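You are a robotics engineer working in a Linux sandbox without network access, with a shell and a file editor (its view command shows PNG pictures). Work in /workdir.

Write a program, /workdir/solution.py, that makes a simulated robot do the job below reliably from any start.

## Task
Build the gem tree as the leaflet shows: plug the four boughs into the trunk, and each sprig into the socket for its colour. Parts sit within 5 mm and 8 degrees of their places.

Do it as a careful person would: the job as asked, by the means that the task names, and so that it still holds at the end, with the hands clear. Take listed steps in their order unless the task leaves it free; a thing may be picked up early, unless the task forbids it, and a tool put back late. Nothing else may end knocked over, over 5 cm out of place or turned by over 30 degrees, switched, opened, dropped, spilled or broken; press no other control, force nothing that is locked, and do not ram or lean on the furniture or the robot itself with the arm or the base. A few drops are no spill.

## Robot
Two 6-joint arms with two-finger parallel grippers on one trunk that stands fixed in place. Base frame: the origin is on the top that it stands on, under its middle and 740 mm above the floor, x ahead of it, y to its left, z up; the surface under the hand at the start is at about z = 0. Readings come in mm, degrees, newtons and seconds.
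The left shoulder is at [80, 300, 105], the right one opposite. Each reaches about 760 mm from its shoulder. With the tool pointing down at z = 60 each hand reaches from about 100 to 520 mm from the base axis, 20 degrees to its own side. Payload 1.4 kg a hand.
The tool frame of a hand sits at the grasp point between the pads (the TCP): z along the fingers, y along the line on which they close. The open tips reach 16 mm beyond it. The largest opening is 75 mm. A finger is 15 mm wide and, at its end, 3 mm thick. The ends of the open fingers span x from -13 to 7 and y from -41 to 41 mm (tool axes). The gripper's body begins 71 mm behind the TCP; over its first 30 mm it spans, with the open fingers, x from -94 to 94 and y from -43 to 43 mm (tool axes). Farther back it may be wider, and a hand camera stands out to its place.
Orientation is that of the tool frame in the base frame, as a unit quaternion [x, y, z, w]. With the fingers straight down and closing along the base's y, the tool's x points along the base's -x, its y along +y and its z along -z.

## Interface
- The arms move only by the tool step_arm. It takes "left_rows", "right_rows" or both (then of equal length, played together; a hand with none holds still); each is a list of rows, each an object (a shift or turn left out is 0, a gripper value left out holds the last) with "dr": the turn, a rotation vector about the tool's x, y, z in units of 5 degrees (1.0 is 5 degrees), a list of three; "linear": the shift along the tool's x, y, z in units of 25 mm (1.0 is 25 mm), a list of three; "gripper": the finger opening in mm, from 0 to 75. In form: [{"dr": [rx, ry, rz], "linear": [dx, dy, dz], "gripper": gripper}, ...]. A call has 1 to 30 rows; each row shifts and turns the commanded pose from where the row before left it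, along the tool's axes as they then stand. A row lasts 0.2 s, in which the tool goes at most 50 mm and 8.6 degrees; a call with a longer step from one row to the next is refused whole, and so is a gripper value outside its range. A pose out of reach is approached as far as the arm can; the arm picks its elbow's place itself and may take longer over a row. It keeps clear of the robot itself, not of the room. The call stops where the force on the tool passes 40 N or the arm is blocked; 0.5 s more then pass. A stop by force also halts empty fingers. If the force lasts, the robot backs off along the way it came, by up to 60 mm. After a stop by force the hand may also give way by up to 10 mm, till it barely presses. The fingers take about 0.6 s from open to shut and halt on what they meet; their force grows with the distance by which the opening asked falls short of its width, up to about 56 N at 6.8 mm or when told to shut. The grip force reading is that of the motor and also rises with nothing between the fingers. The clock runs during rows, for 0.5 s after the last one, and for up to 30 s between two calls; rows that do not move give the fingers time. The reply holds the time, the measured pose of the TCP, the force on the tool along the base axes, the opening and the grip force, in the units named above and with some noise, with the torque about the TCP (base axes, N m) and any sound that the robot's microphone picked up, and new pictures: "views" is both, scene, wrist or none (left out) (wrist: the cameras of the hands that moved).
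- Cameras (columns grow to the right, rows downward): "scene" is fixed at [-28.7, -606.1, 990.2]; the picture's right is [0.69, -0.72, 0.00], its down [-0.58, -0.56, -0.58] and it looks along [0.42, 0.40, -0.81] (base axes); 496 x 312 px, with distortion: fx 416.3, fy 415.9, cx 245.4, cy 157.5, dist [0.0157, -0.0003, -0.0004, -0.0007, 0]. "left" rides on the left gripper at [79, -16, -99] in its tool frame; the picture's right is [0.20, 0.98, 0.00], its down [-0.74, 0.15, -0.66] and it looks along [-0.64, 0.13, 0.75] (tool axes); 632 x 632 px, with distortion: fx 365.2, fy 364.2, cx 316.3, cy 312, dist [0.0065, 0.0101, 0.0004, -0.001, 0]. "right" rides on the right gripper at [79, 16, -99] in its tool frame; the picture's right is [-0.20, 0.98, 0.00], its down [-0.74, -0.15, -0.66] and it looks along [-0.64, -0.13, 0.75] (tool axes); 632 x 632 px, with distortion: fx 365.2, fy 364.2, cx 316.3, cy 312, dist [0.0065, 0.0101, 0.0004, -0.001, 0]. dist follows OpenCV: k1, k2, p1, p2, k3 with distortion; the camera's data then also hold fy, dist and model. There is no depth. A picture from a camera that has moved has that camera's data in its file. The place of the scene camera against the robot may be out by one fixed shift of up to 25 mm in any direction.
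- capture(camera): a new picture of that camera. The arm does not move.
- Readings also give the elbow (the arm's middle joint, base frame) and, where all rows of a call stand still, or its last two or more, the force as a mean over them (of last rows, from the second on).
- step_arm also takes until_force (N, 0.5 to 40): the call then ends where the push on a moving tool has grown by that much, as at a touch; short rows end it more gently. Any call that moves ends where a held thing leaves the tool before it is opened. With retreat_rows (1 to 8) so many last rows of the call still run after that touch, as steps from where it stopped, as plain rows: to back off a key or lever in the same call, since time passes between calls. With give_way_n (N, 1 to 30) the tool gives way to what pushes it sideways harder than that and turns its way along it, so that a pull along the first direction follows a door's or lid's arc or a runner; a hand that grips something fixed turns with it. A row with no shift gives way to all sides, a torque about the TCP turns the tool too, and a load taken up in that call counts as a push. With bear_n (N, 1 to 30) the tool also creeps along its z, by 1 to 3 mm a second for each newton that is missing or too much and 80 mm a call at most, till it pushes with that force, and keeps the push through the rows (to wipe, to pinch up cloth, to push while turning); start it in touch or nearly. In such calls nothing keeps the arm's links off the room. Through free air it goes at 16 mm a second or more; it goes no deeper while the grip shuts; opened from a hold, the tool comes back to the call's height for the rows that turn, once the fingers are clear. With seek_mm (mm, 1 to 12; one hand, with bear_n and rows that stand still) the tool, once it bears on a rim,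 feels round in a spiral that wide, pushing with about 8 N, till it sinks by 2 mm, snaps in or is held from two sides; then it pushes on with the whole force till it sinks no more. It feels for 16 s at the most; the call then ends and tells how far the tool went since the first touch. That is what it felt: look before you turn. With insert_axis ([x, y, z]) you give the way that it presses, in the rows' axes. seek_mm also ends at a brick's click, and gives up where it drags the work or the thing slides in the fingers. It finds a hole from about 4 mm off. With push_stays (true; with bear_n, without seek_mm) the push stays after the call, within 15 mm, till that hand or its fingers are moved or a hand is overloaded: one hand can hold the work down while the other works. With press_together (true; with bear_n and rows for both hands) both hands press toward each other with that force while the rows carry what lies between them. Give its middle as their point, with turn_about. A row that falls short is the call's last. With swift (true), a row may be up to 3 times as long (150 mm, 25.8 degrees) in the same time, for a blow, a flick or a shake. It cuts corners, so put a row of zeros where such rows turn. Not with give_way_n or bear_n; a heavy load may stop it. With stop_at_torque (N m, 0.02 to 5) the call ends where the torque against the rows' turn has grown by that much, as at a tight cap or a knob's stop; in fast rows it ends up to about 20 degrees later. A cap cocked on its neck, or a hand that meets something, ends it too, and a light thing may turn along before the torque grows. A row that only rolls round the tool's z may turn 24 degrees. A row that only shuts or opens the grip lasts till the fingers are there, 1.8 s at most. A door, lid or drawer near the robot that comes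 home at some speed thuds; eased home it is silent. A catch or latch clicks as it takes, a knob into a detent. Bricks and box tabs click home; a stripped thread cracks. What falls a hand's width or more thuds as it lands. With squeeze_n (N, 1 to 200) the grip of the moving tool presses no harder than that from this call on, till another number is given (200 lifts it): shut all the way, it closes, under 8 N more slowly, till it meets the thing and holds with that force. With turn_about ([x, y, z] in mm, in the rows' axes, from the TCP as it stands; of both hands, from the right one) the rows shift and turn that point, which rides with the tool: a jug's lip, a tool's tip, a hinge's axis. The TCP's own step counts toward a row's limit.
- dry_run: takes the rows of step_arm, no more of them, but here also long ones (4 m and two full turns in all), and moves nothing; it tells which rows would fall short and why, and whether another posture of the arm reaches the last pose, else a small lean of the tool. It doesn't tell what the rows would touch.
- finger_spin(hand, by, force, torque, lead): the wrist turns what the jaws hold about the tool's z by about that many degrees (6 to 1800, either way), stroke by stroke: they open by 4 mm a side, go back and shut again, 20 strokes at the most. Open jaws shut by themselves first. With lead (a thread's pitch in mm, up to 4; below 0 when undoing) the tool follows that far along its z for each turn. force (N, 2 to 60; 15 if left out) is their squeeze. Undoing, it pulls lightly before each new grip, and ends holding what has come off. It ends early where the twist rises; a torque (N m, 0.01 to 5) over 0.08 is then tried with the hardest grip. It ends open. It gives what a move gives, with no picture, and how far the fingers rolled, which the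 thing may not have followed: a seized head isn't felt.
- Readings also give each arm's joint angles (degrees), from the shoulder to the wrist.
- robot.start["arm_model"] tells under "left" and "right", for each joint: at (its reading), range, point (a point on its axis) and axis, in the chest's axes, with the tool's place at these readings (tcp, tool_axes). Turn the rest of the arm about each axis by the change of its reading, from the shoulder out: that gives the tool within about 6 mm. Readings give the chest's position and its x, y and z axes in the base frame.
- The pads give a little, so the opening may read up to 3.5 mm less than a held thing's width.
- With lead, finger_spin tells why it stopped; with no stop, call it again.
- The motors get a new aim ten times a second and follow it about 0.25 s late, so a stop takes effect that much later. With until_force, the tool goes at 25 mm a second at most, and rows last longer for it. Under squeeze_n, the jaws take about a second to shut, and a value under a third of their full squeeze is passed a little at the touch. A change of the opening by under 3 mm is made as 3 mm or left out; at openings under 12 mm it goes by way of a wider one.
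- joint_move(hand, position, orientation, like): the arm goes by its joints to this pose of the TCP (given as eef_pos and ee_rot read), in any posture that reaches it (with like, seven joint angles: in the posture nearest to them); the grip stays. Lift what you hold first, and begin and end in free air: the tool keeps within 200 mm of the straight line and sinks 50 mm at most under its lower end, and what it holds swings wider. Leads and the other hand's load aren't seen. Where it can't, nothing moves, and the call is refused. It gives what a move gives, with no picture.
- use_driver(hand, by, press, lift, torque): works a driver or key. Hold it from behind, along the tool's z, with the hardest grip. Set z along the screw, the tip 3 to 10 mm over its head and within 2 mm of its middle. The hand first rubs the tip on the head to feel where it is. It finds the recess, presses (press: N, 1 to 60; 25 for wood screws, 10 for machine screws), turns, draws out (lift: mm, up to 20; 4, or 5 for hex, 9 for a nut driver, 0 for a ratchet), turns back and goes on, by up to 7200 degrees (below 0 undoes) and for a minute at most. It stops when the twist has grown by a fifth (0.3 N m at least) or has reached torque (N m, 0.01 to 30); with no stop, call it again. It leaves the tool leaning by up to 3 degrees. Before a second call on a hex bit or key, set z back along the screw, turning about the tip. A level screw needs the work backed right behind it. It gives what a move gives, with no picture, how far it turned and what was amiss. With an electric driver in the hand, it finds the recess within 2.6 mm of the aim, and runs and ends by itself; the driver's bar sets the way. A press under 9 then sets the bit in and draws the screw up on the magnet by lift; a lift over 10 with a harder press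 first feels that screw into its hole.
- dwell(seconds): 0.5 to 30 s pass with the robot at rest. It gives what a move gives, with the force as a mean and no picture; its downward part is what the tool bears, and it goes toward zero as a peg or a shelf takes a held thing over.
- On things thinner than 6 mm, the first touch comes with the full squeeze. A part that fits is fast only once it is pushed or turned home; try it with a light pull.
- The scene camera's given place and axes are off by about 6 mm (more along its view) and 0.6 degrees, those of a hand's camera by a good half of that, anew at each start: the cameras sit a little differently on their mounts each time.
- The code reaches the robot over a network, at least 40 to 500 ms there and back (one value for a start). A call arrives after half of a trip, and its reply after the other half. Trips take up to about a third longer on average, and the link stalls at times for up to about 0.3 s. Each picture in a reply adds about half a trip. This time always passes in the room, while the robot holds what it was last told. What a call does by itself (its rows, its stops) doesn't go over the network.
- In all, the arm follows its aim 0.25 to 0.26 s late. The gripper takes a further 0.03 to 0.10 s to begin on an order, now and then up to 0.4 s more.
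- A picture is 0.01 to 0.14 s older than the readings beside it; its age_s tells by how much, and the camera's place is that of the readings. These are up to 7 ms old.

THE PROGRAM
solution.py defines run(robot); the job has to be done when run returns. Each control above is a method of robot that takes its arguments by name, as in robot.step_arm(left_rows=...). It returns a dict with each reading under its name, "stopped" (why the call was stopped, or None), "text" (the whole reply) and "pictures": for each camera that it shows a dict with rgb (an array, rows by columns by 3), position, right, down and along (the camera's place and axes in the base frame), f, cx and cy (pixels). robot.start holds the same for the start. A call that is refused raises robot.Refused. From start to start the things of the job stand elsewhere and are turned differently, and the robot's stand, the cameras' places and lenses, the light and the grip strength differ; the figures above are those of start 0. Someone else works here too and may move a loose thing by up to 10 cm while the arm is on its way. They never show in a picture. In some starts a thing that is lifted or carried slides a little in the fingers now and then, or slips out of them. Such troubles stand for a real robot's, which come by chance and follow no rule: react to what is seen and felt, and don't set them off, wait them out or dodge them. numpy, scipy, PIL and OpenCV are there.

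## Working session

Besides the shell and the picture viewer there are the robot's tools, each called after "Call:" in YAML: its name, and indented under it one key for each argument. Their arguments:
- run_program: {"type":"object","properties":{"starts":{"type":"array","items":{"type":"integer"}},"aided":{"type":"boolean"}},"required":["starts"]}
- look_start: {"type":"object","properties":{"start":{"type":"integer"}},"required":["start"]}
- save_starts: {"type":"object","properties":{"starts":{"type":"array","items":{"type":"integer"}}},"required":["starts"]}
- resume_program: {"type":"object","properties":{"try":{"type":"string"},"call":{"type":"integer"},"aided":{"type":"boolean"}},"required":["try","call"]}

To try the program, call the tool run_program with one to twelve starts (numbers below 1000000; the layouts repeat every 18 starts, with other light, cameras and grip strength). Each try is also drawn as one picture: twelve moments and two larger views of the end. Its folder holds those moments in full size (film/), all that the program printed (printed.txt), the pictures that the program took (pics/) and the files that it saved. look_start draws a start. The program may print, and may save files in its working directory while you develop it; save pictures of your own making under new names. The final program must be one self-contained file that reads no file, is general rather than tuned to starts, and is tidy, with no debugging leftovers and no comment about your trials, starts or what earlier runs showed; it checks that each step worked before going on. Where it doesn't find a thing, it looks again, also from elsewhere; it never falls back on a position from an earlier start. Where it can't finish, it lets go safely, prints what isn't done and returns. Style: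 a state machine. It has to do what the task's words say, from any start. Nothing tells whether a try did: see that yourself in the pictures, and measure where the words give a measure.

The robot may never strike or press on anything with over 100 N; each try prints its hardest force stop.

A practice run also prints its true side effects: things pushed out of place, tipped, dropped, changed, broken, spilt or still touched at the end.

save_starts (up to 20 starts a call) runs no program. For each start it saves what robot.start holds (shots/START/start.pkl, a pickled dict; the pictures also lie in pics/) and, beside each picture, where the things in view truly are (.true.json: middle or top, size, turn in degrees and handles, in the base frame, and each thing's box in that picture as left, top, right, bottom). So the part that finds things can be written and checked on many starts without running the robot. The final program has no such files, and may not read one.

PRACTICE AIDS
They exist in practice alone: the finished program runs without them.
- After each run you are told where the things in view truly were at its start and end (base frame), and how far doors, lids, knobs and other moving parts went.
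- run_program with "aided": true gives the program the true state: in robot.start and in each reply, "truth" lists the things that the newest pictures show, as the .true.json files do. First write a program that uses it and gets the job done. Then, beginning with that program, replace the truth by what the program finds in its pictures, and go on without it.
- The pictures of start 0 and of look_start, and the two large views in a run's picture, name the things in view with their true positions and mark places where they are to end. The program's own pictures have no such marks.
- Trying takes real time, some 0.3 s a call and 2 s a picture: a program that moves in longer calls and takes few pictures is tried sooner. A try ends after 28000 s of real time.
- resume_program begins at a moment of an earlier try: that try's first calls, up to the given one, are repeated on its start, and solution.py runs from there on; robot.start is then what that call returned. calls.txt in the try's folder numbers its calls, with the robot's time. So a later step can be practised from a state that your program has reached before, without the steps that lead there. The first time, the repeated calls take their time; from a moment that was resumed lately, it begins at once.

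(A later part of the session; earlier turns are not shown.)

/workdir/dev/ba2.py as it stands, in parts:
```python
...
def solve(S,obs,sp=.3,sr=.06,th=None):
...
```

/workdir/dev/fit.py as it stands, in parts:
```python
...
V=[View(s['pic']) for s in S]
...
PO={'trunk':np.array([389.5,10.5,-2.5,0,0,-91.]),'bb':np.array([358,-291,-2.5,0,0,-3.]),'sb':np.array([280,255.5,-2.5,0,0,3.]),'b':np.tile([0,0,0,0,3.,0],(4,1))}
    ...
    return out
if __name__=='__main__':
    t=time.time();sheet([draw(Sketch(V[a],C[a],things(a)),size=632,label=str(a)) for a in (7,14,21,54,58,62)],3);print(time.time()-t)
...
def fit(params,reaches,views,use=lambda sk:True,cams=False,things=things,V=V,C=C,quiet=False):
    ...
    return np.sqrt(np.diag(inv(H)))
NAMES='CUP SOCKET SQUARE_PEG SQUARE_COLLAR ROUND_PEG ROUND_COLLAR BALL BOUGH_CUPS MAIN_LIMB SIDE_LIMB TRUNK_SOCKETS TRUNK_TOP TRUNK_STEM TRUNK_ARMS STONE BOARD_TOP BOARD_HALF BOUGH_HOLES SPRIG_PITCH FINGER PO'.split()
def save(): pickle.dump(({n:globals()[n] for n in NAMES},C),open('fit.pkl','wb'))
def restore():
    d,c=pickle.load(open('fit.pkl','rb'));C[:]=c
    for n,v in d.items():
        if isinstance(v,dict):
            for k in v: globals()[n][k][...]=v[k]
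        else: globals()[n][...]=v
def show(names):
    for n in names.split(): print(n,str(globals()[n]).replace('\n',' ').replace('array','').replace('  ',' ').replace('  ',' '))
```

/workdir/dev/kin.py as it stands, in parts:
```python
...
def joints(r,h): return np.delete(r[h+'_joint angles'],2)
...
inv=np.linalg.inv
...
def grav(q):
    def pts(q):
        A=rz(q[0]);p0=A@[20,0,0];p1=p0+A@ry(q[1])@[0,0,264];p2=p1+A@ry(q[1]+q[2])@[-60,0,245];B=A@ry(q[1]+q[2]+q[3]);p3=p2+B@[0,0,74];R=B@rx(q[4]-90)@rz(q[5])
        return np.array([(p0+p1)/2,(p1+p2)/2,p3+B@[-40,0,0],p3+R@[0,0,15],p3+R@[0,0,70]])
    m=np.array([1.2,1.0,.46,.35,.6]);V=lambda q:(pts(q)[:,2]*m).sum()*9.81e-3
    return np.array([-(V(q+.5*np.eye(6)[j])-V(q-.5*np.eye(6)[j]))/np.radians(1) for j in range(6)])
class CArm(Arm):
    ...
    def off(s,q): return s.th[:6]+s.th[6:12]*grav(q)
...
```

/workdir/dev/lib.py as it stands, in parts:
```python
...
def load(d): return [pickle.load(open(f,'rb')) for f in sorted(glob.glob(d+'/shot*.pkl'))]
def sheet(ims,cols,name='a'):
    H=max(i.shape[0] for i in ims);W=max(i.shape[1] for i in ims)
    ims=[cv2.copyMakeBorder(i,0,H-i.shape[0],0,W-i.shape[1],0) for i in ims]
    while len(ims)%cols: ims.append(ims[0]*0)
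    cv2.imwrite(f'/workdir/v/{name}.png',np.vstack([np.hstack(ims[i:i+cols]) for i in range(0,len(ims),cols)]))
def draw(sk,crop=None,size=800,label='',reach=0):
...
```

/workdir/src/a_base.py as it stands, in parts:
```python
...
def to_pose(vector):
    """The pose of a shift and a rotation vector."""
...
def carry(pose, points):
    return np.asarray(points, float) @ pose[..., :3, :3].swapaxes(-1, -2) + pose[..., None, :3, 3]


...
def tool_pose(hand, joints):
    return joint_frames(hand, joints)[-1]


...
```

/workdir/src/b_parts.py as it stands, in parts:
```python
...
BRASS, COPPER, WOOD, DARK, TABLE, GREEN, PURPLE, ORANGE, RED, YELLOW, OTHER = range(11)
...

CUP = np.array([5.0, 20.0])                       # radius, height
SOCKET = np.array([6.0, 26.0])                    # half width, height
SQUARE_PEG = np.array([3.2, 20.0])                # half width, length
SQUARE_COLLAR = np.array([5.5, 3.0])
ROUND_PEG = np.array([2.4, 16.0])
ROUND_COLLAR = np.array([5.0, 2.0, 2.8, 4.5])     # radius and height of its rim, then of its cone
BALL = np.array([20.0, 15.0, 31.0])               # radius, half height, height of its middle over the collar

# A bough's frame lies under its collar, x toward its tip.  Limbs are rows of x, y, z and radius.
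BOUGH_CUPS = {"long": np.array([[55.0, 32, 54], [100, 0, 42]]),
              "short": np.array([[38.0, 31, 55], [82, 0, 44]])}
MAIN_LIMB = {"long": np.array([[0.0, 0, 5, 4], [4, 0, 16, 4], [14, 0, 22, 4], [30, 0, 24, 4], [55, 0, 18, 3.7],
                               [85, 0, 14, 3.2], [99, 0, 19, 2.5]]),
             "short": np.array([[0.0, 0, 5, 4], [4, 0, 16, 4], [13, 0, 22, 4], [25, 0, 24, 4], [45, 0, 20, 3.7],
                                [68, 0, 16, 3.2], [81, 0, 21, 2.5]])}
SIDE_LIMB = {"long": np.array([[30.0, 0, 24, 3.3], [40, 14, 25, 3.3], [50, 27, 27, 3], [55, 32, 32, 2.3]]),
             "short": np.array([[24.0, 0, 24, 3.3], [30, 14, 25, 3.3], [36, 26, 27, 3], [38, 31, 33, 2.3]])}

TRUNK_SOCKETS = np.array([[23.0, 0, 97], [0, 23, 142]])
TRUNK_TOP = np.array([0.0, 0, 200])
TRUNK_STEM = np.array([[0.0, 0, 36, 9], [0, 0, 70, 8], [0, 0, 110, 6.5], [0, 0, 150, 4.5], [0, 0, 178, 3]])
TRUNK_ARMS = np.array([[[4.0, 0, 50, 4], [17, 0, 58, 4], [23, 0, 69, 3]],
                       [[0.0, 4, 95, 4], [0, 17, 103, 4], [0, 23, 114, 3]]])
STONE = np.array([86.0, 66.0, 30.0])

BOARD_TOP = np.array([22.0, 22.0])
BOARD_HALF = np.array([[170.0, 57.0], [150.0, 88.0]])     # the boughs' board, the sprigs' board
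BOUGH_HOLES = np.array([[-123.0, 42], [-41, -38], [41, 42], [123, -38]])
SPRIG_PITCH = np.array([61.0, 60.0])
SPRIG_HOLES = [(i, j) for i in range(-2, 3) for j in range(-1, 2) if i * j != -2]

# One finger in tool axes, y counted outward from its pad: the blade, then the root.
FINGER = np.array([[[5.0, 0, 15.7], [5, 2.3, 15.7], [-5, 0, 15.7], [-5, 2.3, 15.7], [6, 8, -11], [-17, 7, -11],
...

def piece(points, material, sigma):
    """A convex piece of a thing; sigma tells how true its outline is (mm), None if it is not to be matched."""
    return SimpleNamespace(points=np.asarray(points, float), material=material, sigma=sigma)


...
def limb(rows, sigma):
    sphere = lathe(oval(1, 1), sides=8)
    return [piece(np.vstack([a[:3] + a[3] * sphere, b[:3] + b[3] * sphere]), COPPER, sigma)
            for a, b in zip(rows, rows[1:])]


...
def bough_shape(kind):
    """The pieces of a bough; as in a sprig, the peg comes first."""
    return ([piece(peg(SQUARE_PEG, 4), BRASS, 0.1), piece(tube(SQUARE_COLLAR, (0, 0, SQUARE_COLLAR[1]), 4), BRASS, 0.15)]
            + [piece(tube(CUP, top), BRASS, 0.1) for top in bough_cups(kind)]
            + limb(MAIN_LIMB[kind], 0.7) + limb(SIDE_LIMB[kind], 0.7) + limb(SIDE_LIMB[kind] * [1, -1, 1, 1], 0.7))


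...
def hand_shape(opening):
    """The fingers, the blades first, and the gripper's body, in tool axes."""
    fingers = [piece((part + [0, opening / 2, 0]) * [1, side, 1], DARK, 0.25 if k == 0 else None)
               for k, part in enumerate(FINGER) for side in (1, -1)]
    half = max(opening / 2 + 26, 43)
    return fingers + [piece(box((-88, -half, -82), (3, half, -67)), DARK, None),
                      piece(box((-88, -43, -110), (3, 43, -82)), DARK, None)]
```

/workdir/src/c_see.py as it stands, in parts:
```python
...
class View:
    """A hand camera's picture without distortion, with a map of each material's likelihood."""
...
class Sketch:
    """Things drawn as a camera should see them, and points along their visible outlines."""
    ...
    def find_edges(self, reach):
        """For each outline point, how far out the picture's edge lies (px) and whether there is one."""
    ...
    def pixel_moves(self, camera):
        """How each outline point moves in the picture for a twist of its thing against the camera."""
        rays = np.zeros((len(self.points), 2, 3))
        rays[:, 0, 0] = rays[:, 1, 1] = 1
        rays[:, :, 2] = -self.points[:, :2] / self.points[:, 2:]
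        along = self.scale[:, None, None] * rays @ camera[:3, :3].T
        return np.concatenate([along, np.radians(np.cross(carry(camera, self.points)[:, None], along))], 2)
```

View /workdir/v/a.png

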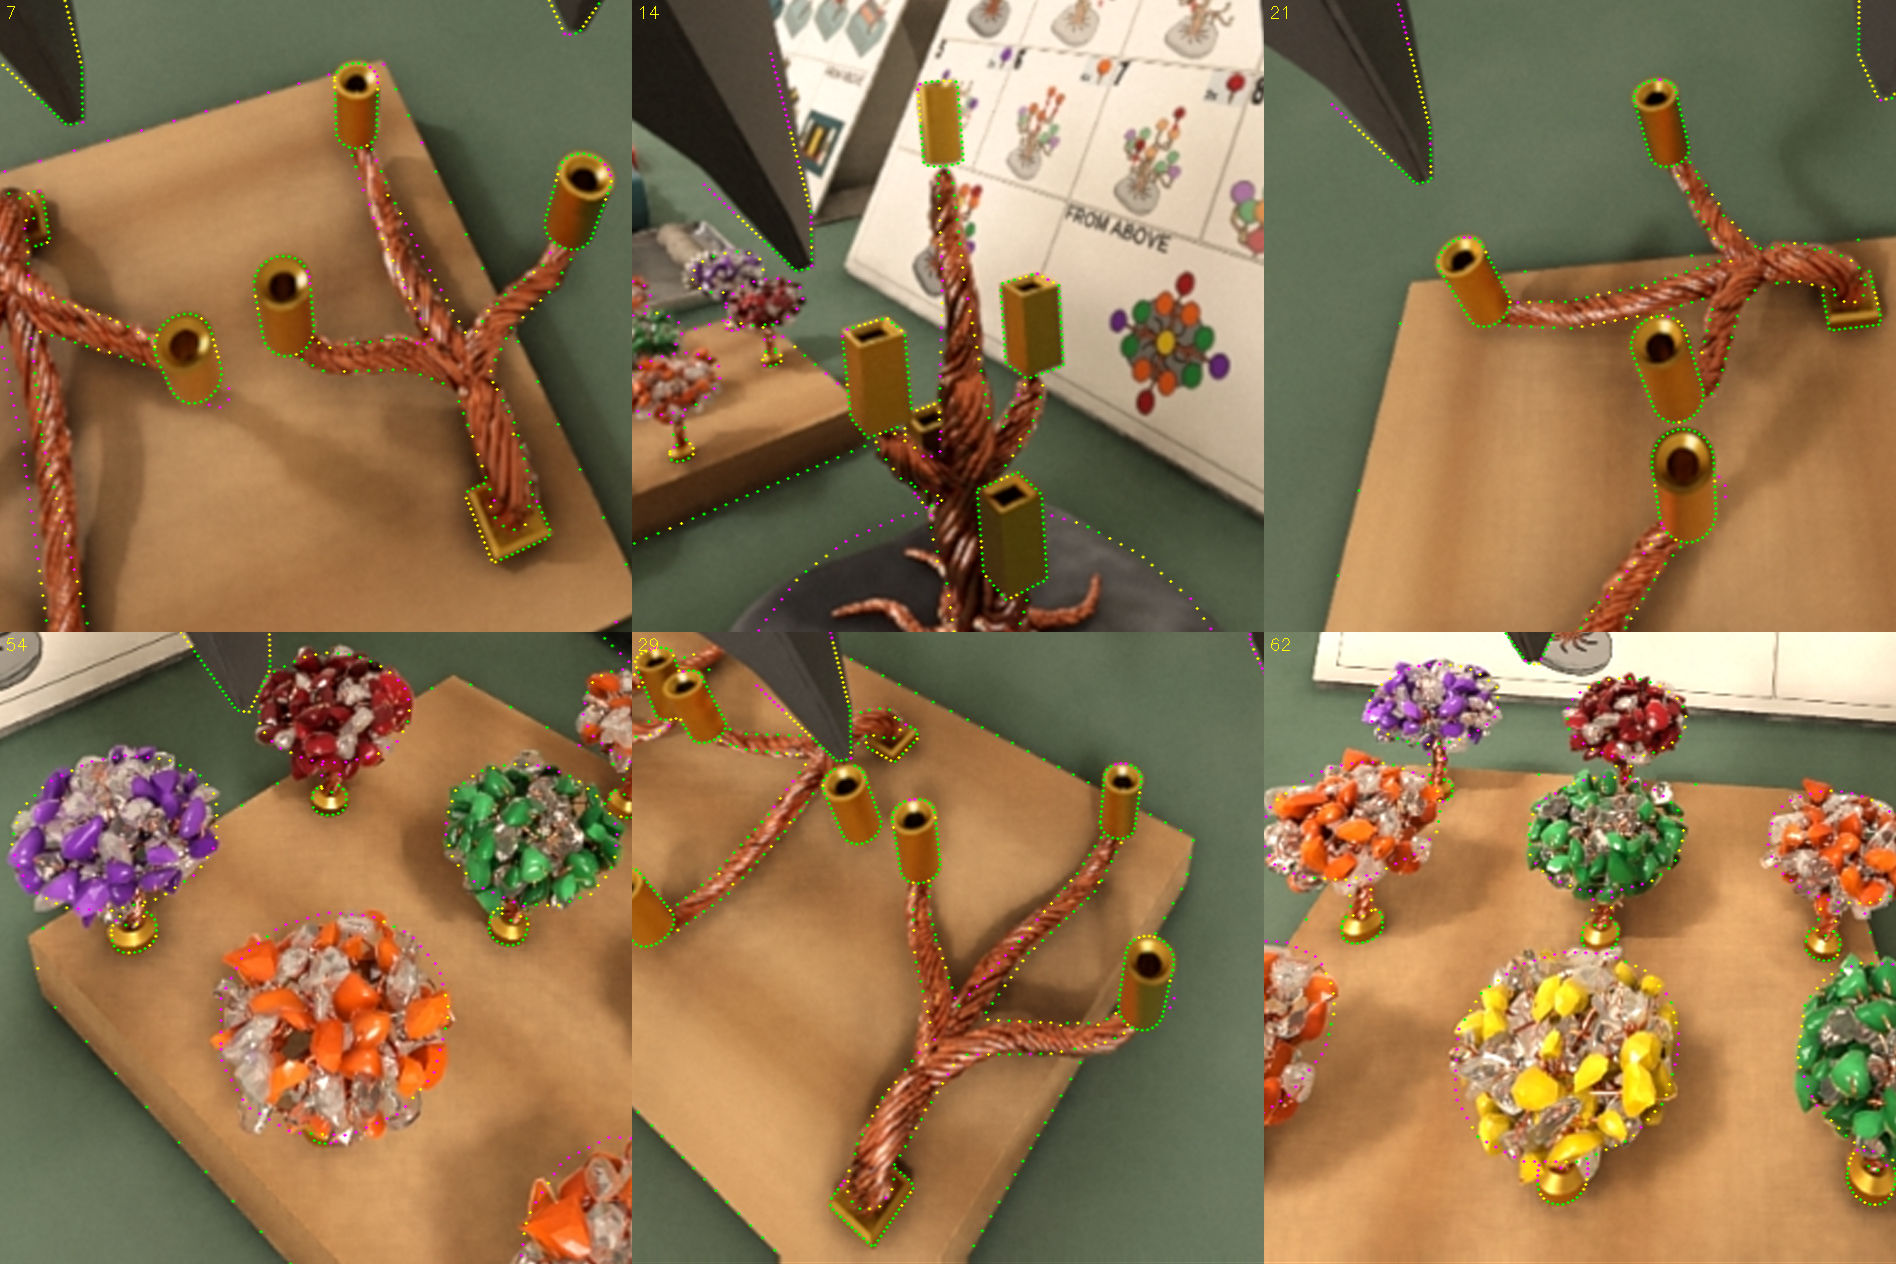

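```bash
cd /workdir/dev; python3 - <<'E'
import re
s=open('../src/b_parts.py').read()
s=s.replace("limb(SIDE_LIMB[kind], 0.7) + limb(SIDE_LIMB[kind] * [1, -1, 1, 1], 0.7))","limb(SIDE_LIMB[kind][0], 0.7) + limb(SIDE_LIMB[kind][1], 0.7))")
open('../src/b_parts.py','w').write(s)
import pickle,numpy as np
d,c=pickle.load(open('fit.pkl','rb'))
d['SIDE_LIMB']={'long':np.array([[28,0,21,3.2],[38,15,21,3],[48,27,20,2.7],[53,32,24,2.3]]),'short':np.array([[22,0,20,3.2],[28,12,22,3],[34,25,21,2.7],[38,31,25,2.3]])}
d['SIDE_LIMB']={k:np.array([v,v*[1,-1,1,1]]) for k,v in d['SIDE_LIMB'].items()}
d['MAIN_LIMB']['long'][3:,2]=[20,14,9,14];d['MAIN_LIMB']['long'][3:5,3]=3.7
d['ROUND_COLLAR']=np.array([4.6,2.5,2.5,5]);d['BALL']=np.array([19.5,13,32.])
pickle.dump((d,c),open('fit.pkl','wb'))
s=open('fit.py').read().replace("            for k in v: globals()[n][k][...]=v[k]","            for k in v: globals()[n][k]=v[k].copy()").replace("if __name__","for k in SIDE_LIMB:\n    if SIDE_LIMB[k].ndim==2: SIDE_LIMB[k]=np.array([SIDE_LIMB[k]]*2)\nif __name__")
open('fit.py','w').write(s)
E
cat > t.py <<'E'
from fit import *
restore()
all_=list(range(84))
xz=lambda n,cols:[(i,j) for i in range(n) for j in cols]
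pa=[(PO['trunk'],None,3),(PO['bb'],None,3),(PO['sb'],None,3),(BOARD_HALF,None,20),(BOUGH_HOLES,None,8),(PO['b'],[(k,j) for k in range(4) for j in(3,4,5)],1),(BOARD_TOP,None,3),
 (CUP,None,1),(SOCKET,None,1),(SQUARE_COLLAR,None,1),(ROUND_COLLAR,[0,1],1),(TRUNK_SOCKETS,None,2),(SPRIG_PITCH,None,1)]
for k in('long','short'): pa+=[(BOUGH_CUPS[k],None,3),(MAIN_LIMB[k],xz(7,[0,1,2]),1),(MAIN_LIMB[k],xz(7,[3]),.2),(SIDE_LIMB[k],[(a,i,j) for a in(0,1) for i in range(4) for j in range(3)],.8),(SIDE_LIMB[k],[(a,i,3) for a in(0,1) for i in range(4)],.15)]
fit(pa,[8,6,5,4,4,3,3],all_,cams=True);show('CUP SOCKET SQUARE_COLLAR ROUND_COLLAR BOUGH_CUPS MAIN_LIMB SIDE_LIMB TRUNK_SOCKETS BOARD_TOP BOARD_HALF BOUGH_HOLES SPRIG_PITCH PO');save()
ims=[]
for a in (14,21,29,54,58,62):
    m=V[a].maps;col=np.array([[0,200,255],[40,60,200],[90,130,160],[90,90,90],[60,110,60],[0,255,0],[255,0,150],[0,120,255],[0,0,130],[0,255,255],[0,0,0]],np.float32)
    ims.append(np.clip(np.einsum('cij,ck->ijk',m,col),0,255).astype(np.uint8)[::-1,::-1][200:])
sheet(ims,3)
E
time python3 t.py
```

```text
8 22204 0.403 -0.069 1.97
6 21835 0.479 0.035 0.95
5 21667 0.444 0.018 0.63
4 21422 0.421 0.008 0.45
4 21398 0.4 -0.009 0.41
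3 21125 0.386 -0.008 0.3
3 21122 0.372 -0.015 0.24
CUP [ 4.97 20.11]
SOCKET [ 5.92 23.87]
SQUARE_COLLAR [5.81 4.16]
ROUND_COLLAR [4.61 2.56 2.5 5. ]
BOUGH_CUPS {'long': ([[53.42, 31.86, 45.95],  [99.32, -0.03, 36.52]]), 'short': ([[37.93, 30.86, 47.41],  [82.67, 0.04, 37.28]])}
MAIN_LIMB {'long': ([[ 0.56, -0.12, 8.4 , 4.68],  [ 3.53, 0.11, 15.68, 4.33],  [12.2 , -0.25, 20.16, 4.54],  [32.59, 2.41, 19.3 , 4.02],  [52.93, 3.31, 15.87, 3.43],  [82.97, -0.1 , 8.19, 3.35],  [99.18, 0.22, 13.34, 2.9 ]]), 'short': ([[ 0.04, 0.74, 8.65, 3.89],  [ 0.79, 0.26, 12.77, 3.79],  [10.24, -0.1 , 19.66, 4.35],  [23.99, 1.26, 20.68, 3.48],  [45.32, 2.6 , 15.78, 3.46],  [64.37, 0.31, 10.16, 3.3 ],  [81.18, -0.28, 13.56, 2.56]])}
SIDE_LIMB {'long': ([[[ 27.03, 0.81, 21.64, 3.4 ],   [ 38.11, 16.19, 20.56, 3.19],   [ 46.54, 27.62, 19.05, 2.71],   [ 53.52, 31.75, 23.46, 2.34]],   [[ 27.04, -0.42, 21.98, 3.13],   [ 38.07, -15.32, 20.64, 2.77],   [ 46.67, -26.67, 19.74, 2.3 ],   [ 53.03, -32.06, 23.6 , 2.31]]]), 'short': ([[[ 20.54, -0.35, 20.52, 3.27],   [ 27.85, 11.06, 22.25, 2.99],   [ 32.95, 24.55, 20.33, 2.75],   [ 37.97, 31.42, 24.4 , 2.33]],   [[ 21.49, -0.27, 20.1 , 3.19],   [ 28. , -11.54, 22.49, 2.69],   [ 32.92, -25.09, 20.34, 2.35],   [ 37.25, -31.31, 24.96, 2.21]]])}
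TRUNK_SOCKETS [[ 22.89 0.2 100.93] [ -0.15 22.89 142.73]]
BOARD_TOP [24.22 21.81]
BOARD_HALF [[140.25 65.6 ] [137.43 74.5 ]]
BOUGH_HOLES [[-122.23 48.95] [ -40.55 -44.47] [ 41.  49.04] [ 122.55 -44.44]]
SPRIG_PITCH [60.95 59.65]
PO {'trunk': ([385.81, 10.68, -5.38, -1.13, 1.12, -91.43]), 'bb': ([ 354.96, -288.64, -0.5 , -0.05, 1.36, -2.96]), 'sb': ([279.12, 256.54, 0.29, -0.13, 1.43, 3.24]), 'b': ([[ 0. , 0. , 0. , 0.05, 3.69, 0. ],  [ 0. , 0. , 0. , 0.08, 2.99, 0.06],  [ 0. , 0. , 0. , -0.15, 3.62, 0.01],  [ 0. , 0. , 0. , 0.12, 2.96, -0.09]])}
real	0m31.814s
user	0m43.492s
sys	0m1.353s
```

View /workdir/v/a.png

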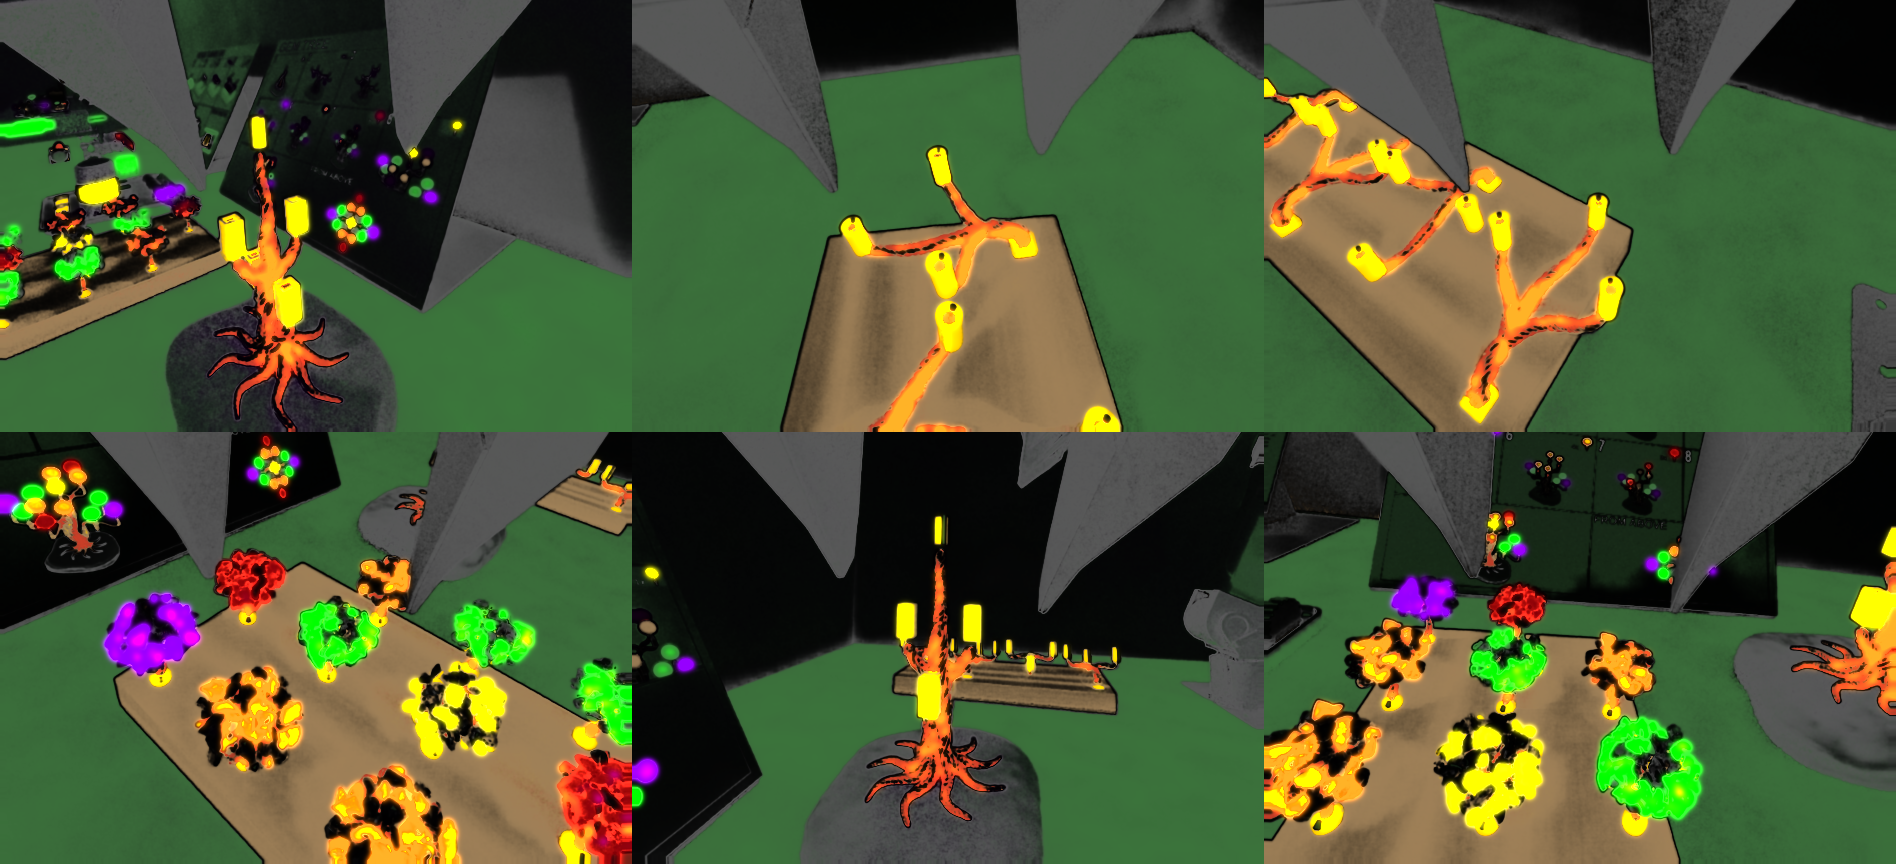

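```bash
cd /workdir/dev; python3 - <<'E'
s=open('../src/b_parts.py').read()
a=s.index('CUP = np.array');b=s.index('SPRIG_HOLES =')
s=s[:a]+'''CUP = np.array([5.0, 20.0])                       # radius, height
SOCKET = np.array([5.95, 24.0])                   # half width, height
SQUARE_PEG = np.array([3.2, 20.0])                # half width, length
SQUARE_COLLAR = np.array([5.85, 4.1])
ROUND_PEG = np.array([2.4, 16.0])
ROUND_COLLAR = np.array([4.6, 2.5, 2.5, 5.0])     # radius and height of its rim, then of its cone
BALL = np.array([19.5, 13.5, 31.5])               # radius, half height, height of its middle over the collar

# A bough's frame lies under its collar, x toward its tip.  Limbs are rows of x, y, z and radius.
BOUGH_CUPS = {"long": np.array([[53.6, 32, 46.1], [99.6, 0, 36.6]]),
              "short": np.array([[38.0, 31, 47.5], [82.9, 0, 37.4]])}
MAIN_LIMB = {"long": np.array([[0.5, 0, 8.4, 4.5], [3.5, 0, 15.7, 4.3], [12.2, 0, 20.2, 4.5], [32.6, 2.4, 19.3, 4],
                               [53, 3.3, 15.9, 3.4], [83.2, 0, 8.2, 3.3], [99.4, 0, 13.4, 2.9]]),
             "short": np.array([[0.0, 0, 8.6, 3.9], [0.8, 0, 12.8, 3.8], [10.2, 0, 19.7, 4.3], [24, 1.3, 20.7, 3.5],
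                                [45.4, 2.6, 15.8, 3.5], [64.5, 0.3, 10.2, 3.3], [81.4, 0, 13.6, 2.6]])}
SIDE_LIMB = {"long": np.array([[27, 0.6, 21.8, 3.3], [38.1, 15.8, 20.6, 3], [46.7, 27.2, 19.4, 2.5], [53.4, 32, 23.5, 2.3]]),
             "short": np.array([[21, 0, 20.3, 3.2], [28, 11.3, 22.4, 2.8], [33, 24.8, 20.3, 2.5], [37.7, 31.3, 24.7, 2.3]])}
BOUGH_SAG = {"long": 3.6, "short": 3.0}

TRUNK_SOCKETS = np.array([[23.0, 0, 98], [0, 23, 140]])
TRUNK_TOP = np.array([0.0, 0, 200])
TRUNK_STEM = np.array([[0.0, 0, 36, 8], [0, 0, 68, 9], [0, 0, 108, 7], [0, 0, 148, 4.5], [0, 0, 176, 3]])
TRUNK_ARMS = np.array([[[4.0, 0, 48, 4.2], [15.4, 0, 57.5, 4.7], [21, 0, 66, 3.7]],
                       [[0.0, 5, 91, 4], [0, 16, 100, 4.2], [0, 22, 109, 2.9]]])
STONE = np.array([90.0, 72.0, 33.0])

BOARD_TOP = np.array([24.3, 21.8])                # the boughs' board, the sprigs' board
BOARD_HALF = np.array([[140.6, 65.8], [137.8, 74.7]])
BOUGH_HOLES = np.array([[-122.7, 49.1], [-40.9, -44.6], [40.9, 49.1], [122.7, -44.6]])
SPRIG_PITCH = np.array([61.0, 60.0])
'''+s[b:]
s=s.replace("limb(SIDE_LIMB[kind][0], 0.7) + limb(SIDE_LIMB[kind][1], 0.7))","limb(SIDE_LIMB[kind], 0.7) + limb(SIDE_LIMB[kind] * [1, -1, 1, 1], 0.7))")
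open('../src/b_parts.py','w').write(s)
E
cat > fit2.py <<'E'
from lib import *
import kin
th=pickle.load(open('../runs/005_start12/ba2.pkl','rb'))[3]
MOUNT={h:CAMERA[h]@to_pose(th[24*(h=='left')+18:][:6]) for h in SIDE}
def gfit(params,reaches,scenes,verbose=True):
    """scenes: list of (view, fn) ; fn() -> things in the camera frame"""
    P=[(a,i,s) for a,idx,s in params for i in ([tuple(j) for j in np.argwhere(np.ones(a.shape))] if idx is None else idx)]
    x0=np.array([a[i] for a,i,s in P]);sig=np.array([s for a,i,s in P])
    def flat(th):
        v={(i,n):carry(T,p.points) for i,(T,sh) in enumerate(th) for n,p in sh};off={};o=0
        for k in v: off[k]=o;o+=len(v[k])
        return np.vstack(list(v.values())),off
    for reach in reaches:
        H=np.diag(1/sig**2);g=(x0-np.array([a[i] for a,i,s in P]))/sig**2;stat=[]
        for v,fn in scenes:
            t_=fn();base,off=flat(t_);D=[]
            for a,i,s in P: a[i]+=.01;D.append((flat(fn())[0]-base)/.01);a[i]-=.01
            D=np.array(D);sk=Sketch(v,np.eye(4),t_);r,f=sk.find_edges(reach)
            o=np.array([off[a,b] for a,b in zip(sk.owner,sk.numbers[sk.piece])]);ia,ib,t=sk.between
            M=np.einsum('ni,nij->nj',sk.normals,sk.pixel_moves(np.eye(4)))[f];r=r[f];t=t[f]
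            J=np.einsum('nk,pnk->np',M[:,:3],D[:,(o+ia)[f]]*(1-t[:,None])+D[:,(o+ib)[f]]*t[:,None])
            s=np.hypot(np.hypot(sk.sigmas[sk.piece]*sk.scale,.35)[f],(reach-2)*.4);w=1/s**2/(1+(r/s/1.5)**2)/4
            H+=J.T@(w[:,None]*J);g+=J.T@(w*r);stat+=list(r)
        d=np.linalg.solve(H,g)
        for (a,i,s),dd in zip(P,d): a[i]+=dd
        if verbose: print(reach,len(stat),round(np.median(np.abs(stat)),3),round(abs(d).max(),2))
S4=load('../runs/004_start12');S5=load('../runs/005_start12');S6=load('../runs/006_start12')
def tp(s,h):
    q=kin.joints(s,h);x=th[24*(h=='left'):];return tool_pose(h,q+x[:6]+x[6:12]*kin.grav(q))
E
cat > t.py <<'E'
from fit2 import *
def hs(o):
    sh=hand_shape(o)
    for p in sh[2:6]: p.sigma=.5
    return list(enumerate(sh))
dm={h:np.zeros(6) for h in SIDE}
sc=[]
for s in S4[20:26]+[S5[14],S5[58],S5[62],S5[54],S5[40],S6[0],S6[11]]:
    h=s['hand'];sc.append((View(s['pic']),lambda s=s,h=h:[(inv(MOUNT[h]@to_pose(dm[h])),hs(s[h+'_opening']))]))
ims=[draw(Sketch(v,np.eye(4),fn()),size=632,reach=0) for v,fn in (sc[0],sc[3],sc[7])]
for s in S4[13:20:3]:
    h=s['hand'];o='left' if h=='right' else 'right'
    ims.append(draw(Sketch(View(s['pic']),tp(s,h)@MOUNT[h],[(tp(s,o),hs(s[o+'_opening']))]),(150,30,340),size=632))
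sheet(ims,3)
E
python3 t.py
```

```text
(no output)
```

View /workdir/v/a.png

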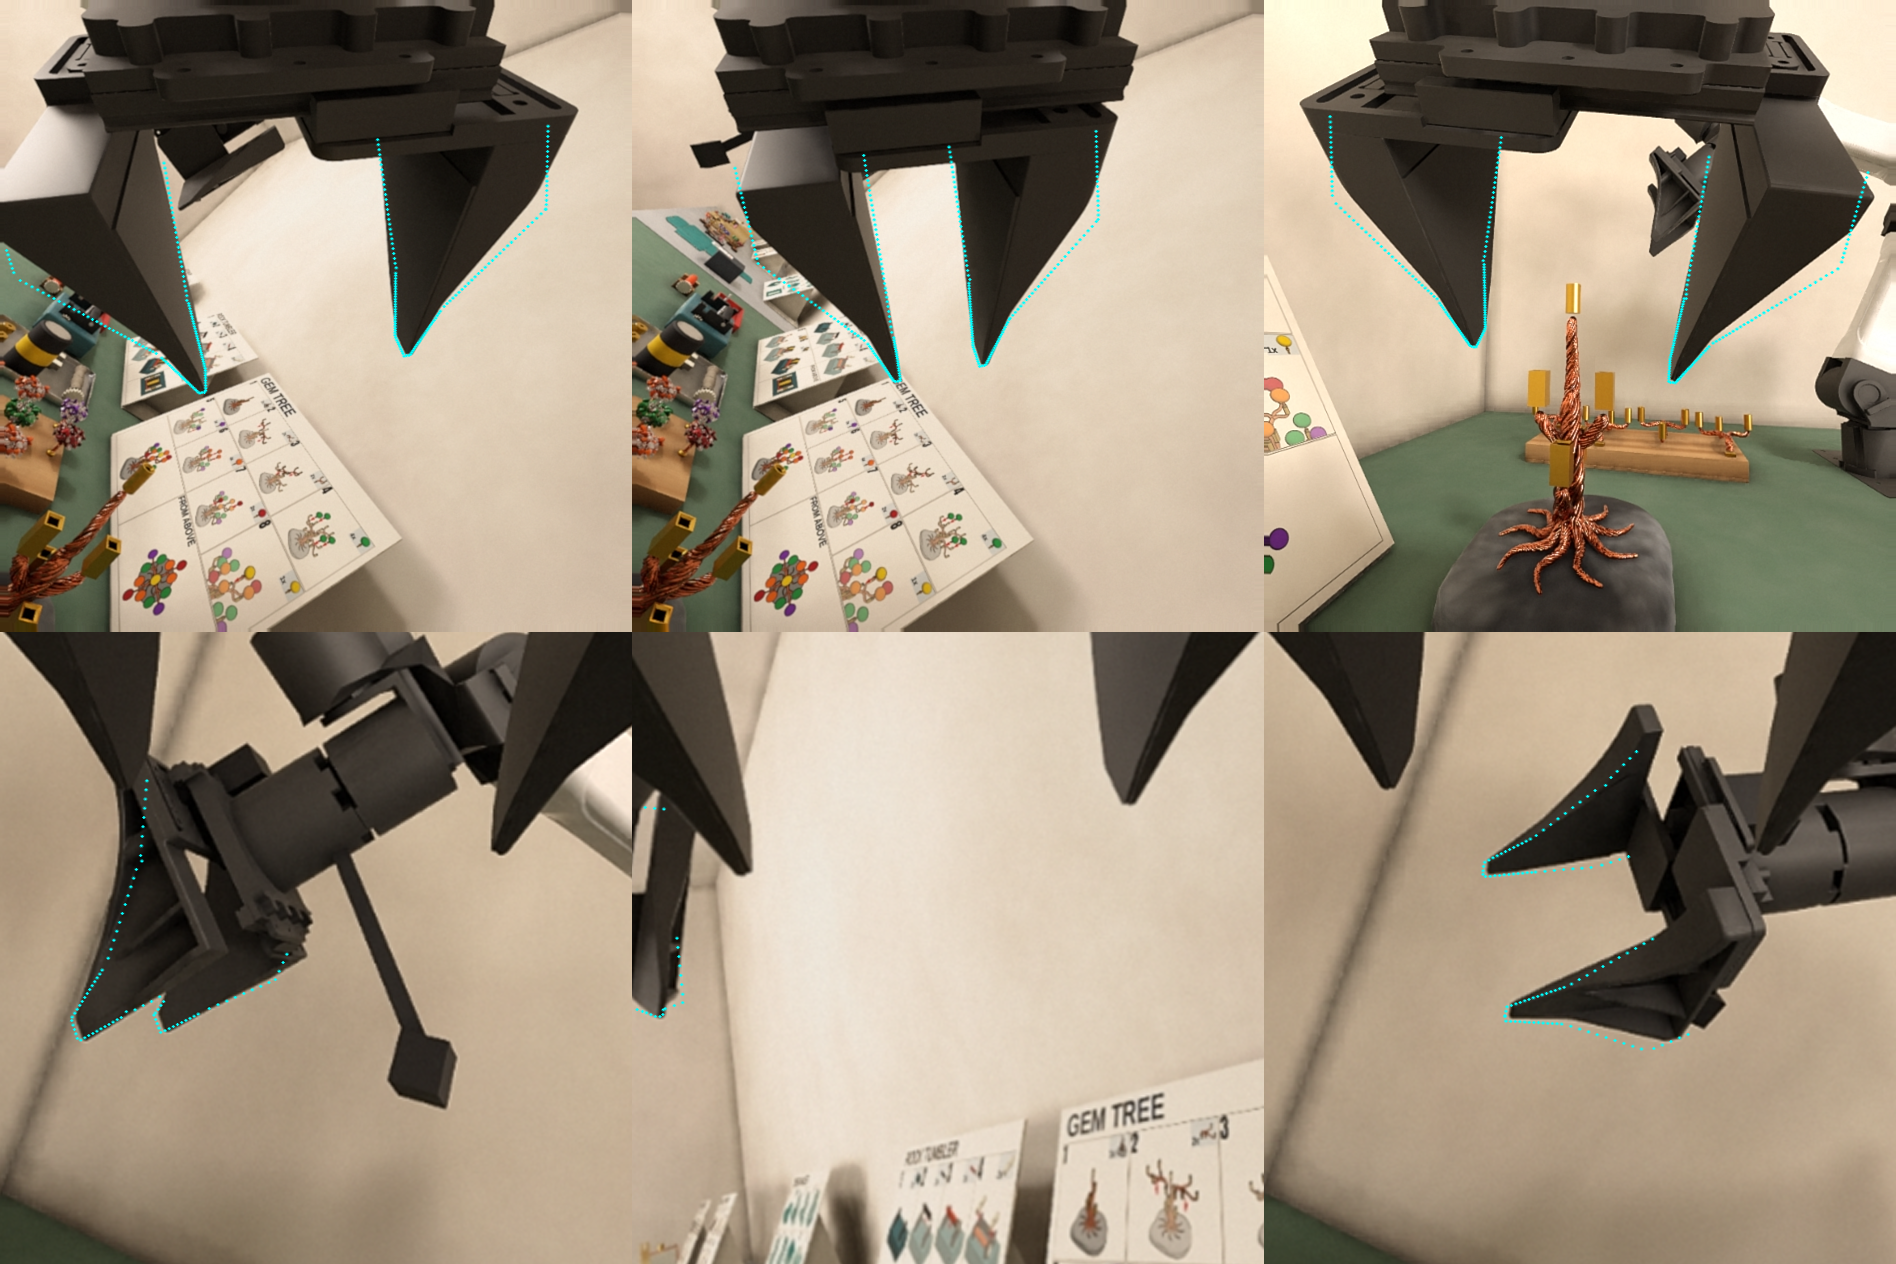

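```bash
cd /workdir/dev; python3 - <<'E'
s=open('../src/b_parts.py').read()
a=s.index('# One finger');b=s.index('def piece(')
s=s[:a]+'''# Sections of a finger in tool axes: z, then x and thickness of its front edge, then those of its back edge.
FINGER = np.array([[15.7, 5, 2.3, -5, 2.3], [-11, 6, 7.5, -20, 7], [-35, 6, 18, -42, 10], [-53, 7, 25, -64, 12],
                   [-68, -6, 27, -92, 14]])


'''+s[b:]
a=s.index('    fingers = [piece(');b=s.index('    half = max(')
s=s[:a]+'''    sections = np.array([[(front, 0, z), (front, wide, z), (back, 0, z), (back, thin, z)]
                         for z, front, wide, back, thin in FINGER]) + [0, opening / 2, 0]
    fingers = [piece(np.vstack(sections[k:k + 2]) * [1, side, 1], DARK, 0.25 if k == 0 else None)
               for k in range(len(sections) - 1) for side in (1, -1)]
'''+s[b:]
open('../src/b_parts.py','w').write(s)
E
cat > t.py <<'E'
from fit2 import *
def hs(o):
    sh=hand_shape(o)
    for p in sh[2:8]: p.sigma=.6
    return list(enumerate(sh))
dm={h:np.zeros(6) for h in SIDE}
sc=[];pa=[(FINGER,[(i,j) for i in range(5) for j in range(5) if j or i in(0,3)],4)]+[(dm[h],[0,1,2],.4) for h in SIDE]+[(dm[h],[3,4,5],.1) for h in SIDE]
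for s in S4[20:26]+[S5[14],S5[58],S5[62],S5[54],S5[40],S6[0],S6[11]]:
    h=s['hand'];sc.append((View(s['pic']),lambda s=s,h=h:[(inv(MOUNT[h]@to_pose(dm[h])),hs(s[h+'_opening']))]))
for s in S4[13:20]+[S6[6],S6[7]]+S6[17:20]:
    h=s['hand'];o='left' if h=='right' else 'right';d=np.zeros(6);pa+=[(d,[0,1,2],1),(d,[3,4,5],.3)]
    sc.append((View(s['pic']),lambda s=s,h=h,o=o,d=d:[(inv(tp(s,h)@MOUNT[h])@tp(s,o)@to_pose(d),hs(s[o+'_opening'])),(inv(MOUNT[h]@to_pose(dm[h])),[(n,piece(p.points,DARK,None)) for n,p in hs(s[h+'_opening'])])]))
gfit(pa,[20,15,10,6,4,3,3],sc);print(FINGER,dm)
sheet([draw(Sketch(sc[k][0],np.eye(4),sc[k][1]()),None if k<13 else (150,30,340),size=560,reach=3) for k in (0,3,7,13,19,22)],3)
E
python3 t.py
```

```text
numpy/_core/fromnumeric.py:3860: RuntimeWarning: Mean of empty slice.
  return _methods._mean(a, axis=axis, dtype=dtype,
numpy/_core/_methods.py:136: RuntimeWarning: invalid value encountered in divide
  ret = um.true_divide(
Traceback (most recent call last):
  File "/workdir/dev/t.py", line 13, in <module>
    gfit(pa,[20,15,10,6,4,3,3],sc);print(FINGER,dm)
    ~~~~^^^^^^^^^^^^^^^^^^^^^^^^^^
  File "/workdir/dev/fit2.py", line 16, in gfit
    t_=fn();base,off=flat(t_);D=[]
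  File "/workdir/dev/t.py", line 12, in <lambda>
    sc.append((View(s['pic']),lambda s=s,h=h,o=o,d=d:[(inv(tp(s,h)@MOUNT[h])@tp(s,o)@to_pose(d),hs(s[o+'_opening'])),(inv(MOUNT[h]@to_pose(dm[h])),[(n,piece(p.points,DARK,None)) for n,p in hs(s[h+'_opening'])])]))
                                                           ~~^^^^^
  File "/workdir/dev/fit2.py", line 29, in tp
    q=kin.joints(s,h);x=th[24*(h=='left'):];return tool_pose(h,q+x[:6]+x[6:12]*kin.grav(q))
  File "/workdir/dev/kin.py", line 32, in joints
    def joints(r,h): return np.delete(r[h+'_joint angles'],2)
                                      ~^^^^^^^^^^^^^^^^^^^
KeyError: 'scene_joint angles'
```

View /workdir/v/a.png

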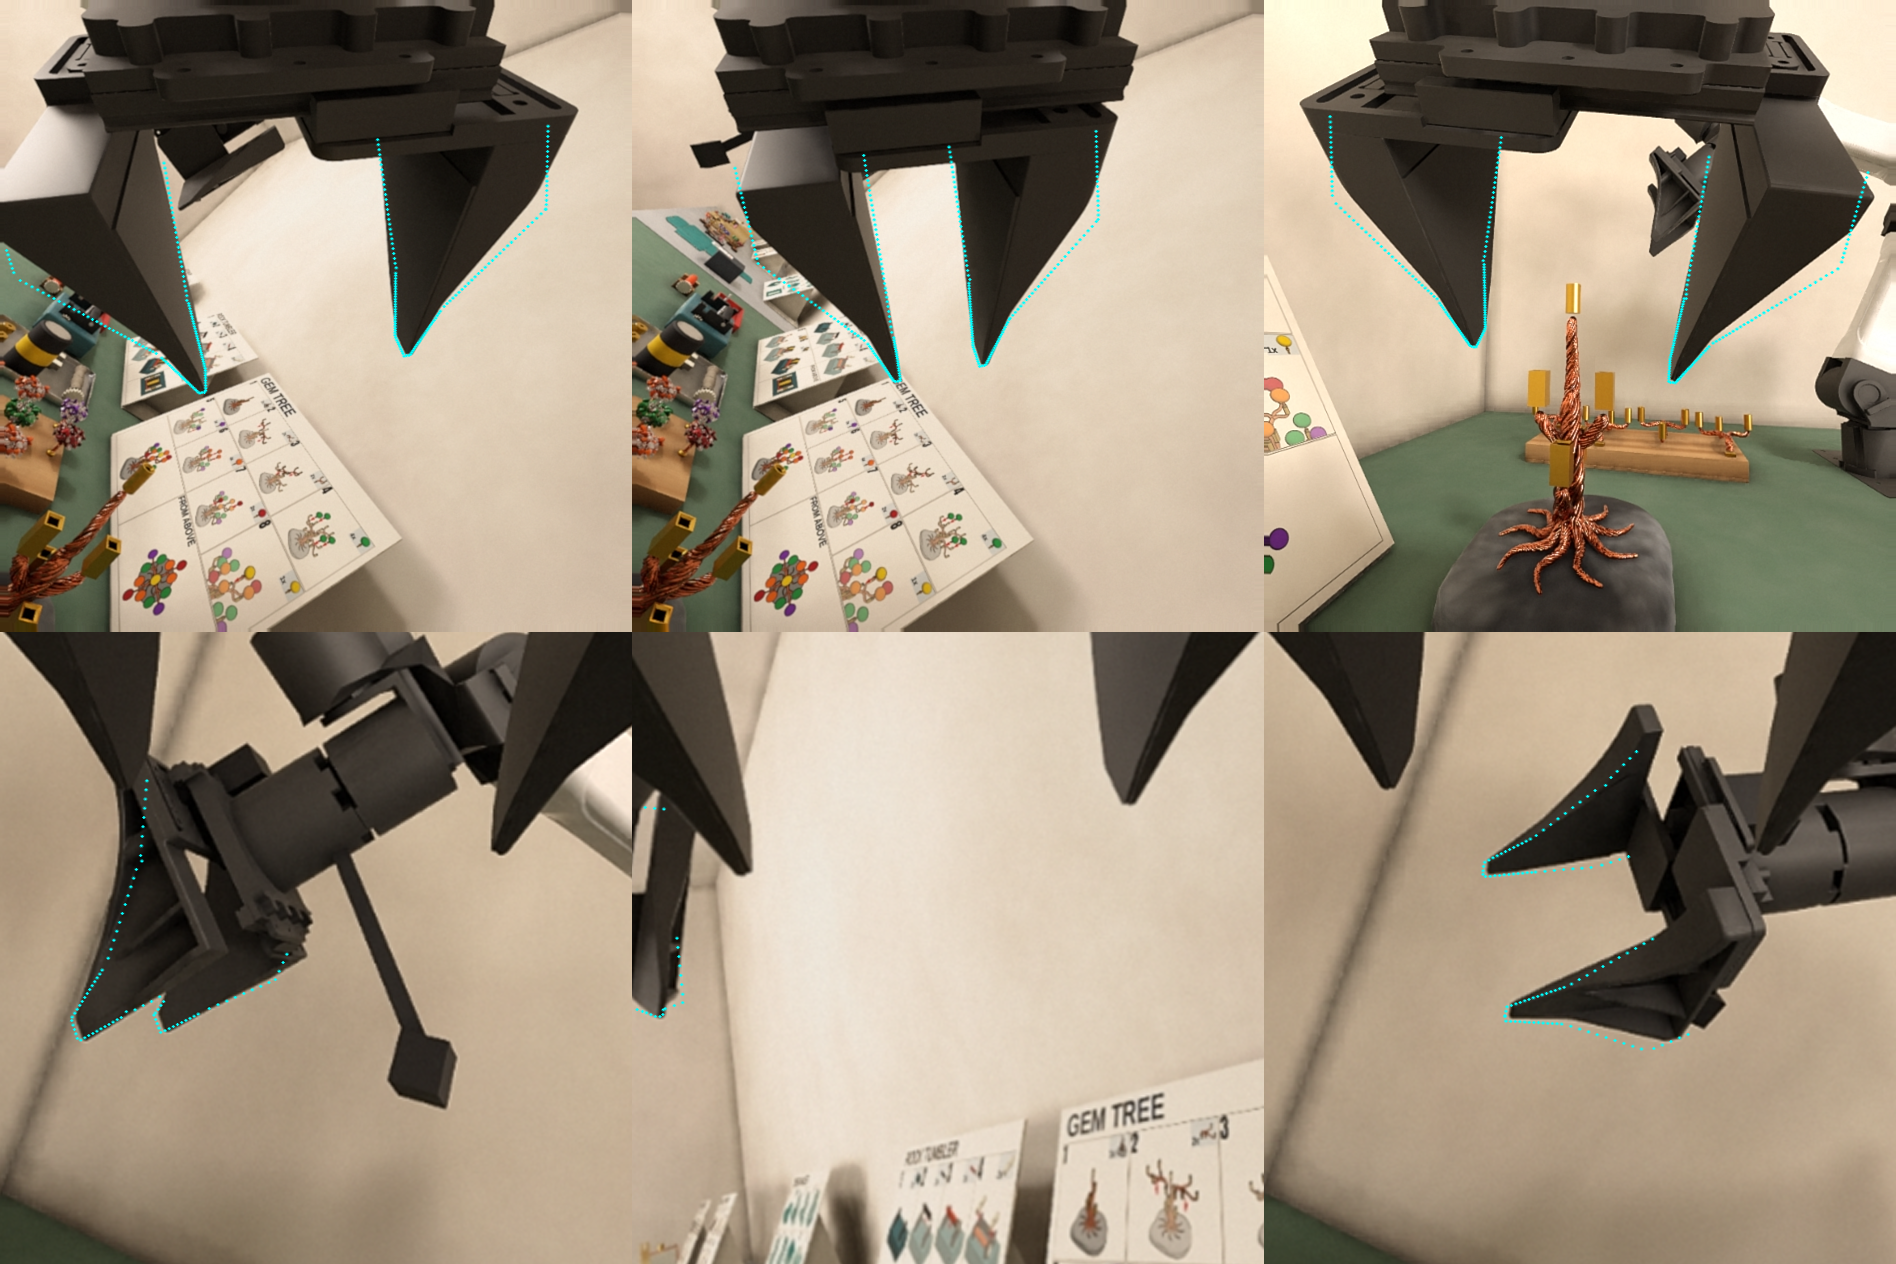

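```bash
cd /workdir/dev; sed -i "s/^    h=s\['hand'\];o='left' if/    if s['hand']=='scene': continue\n    h=s['hand'];o='left' if/; s/(0,3,7,13,19,22)/(0,3,7,13,18,21)/" t.py; python3 t.py
```

```text
Traceback (most recent call last):
  File "/workdir/dev/t.py", line 14, in <module>
    gfit(pa,[20,15,10,6,4,3,3],sc);print(FINGER,dm)
    ~~~~^^^^^^^^^^^^^^^^^^^^^^^^^^
  File "/workdir/dev/fit2.py", line 18, in gfit
    D=np.array(D);sk=Sketch(v,np.eye(4),t_);r,f=sk.find_edges(reach)
                                                ~~~~~~~~~~~~~^^^^^^^
  File "/workdir/src/c_see.py", line 127, in find_edges
    likely = view.material(self.material[:, None], lines)
  File "/workdir/src/c_see.py", line 67, in material
    return cv2.remap(self.blurred[blur].reshape(-1, self.size[0]), pixels[..., 0], rows, cv2.INTER_LINEAR)
           ~~~~~~~~~^^^^^^^^^^^^^^^^^^^^^^^^^^^^^^^^^^^^^^^^^^^^^^^^^^^^^^^^^^^^^^^^^^^^^^^^^^^^^^^^^^^^^^
cv2.error: OpenCV(4.12.0) /io/opencv/modules/imgproc/src/imgwarp.cpp:1703: error: (-215:Assertion failed) !_map1.empty() in function 'remap'
```

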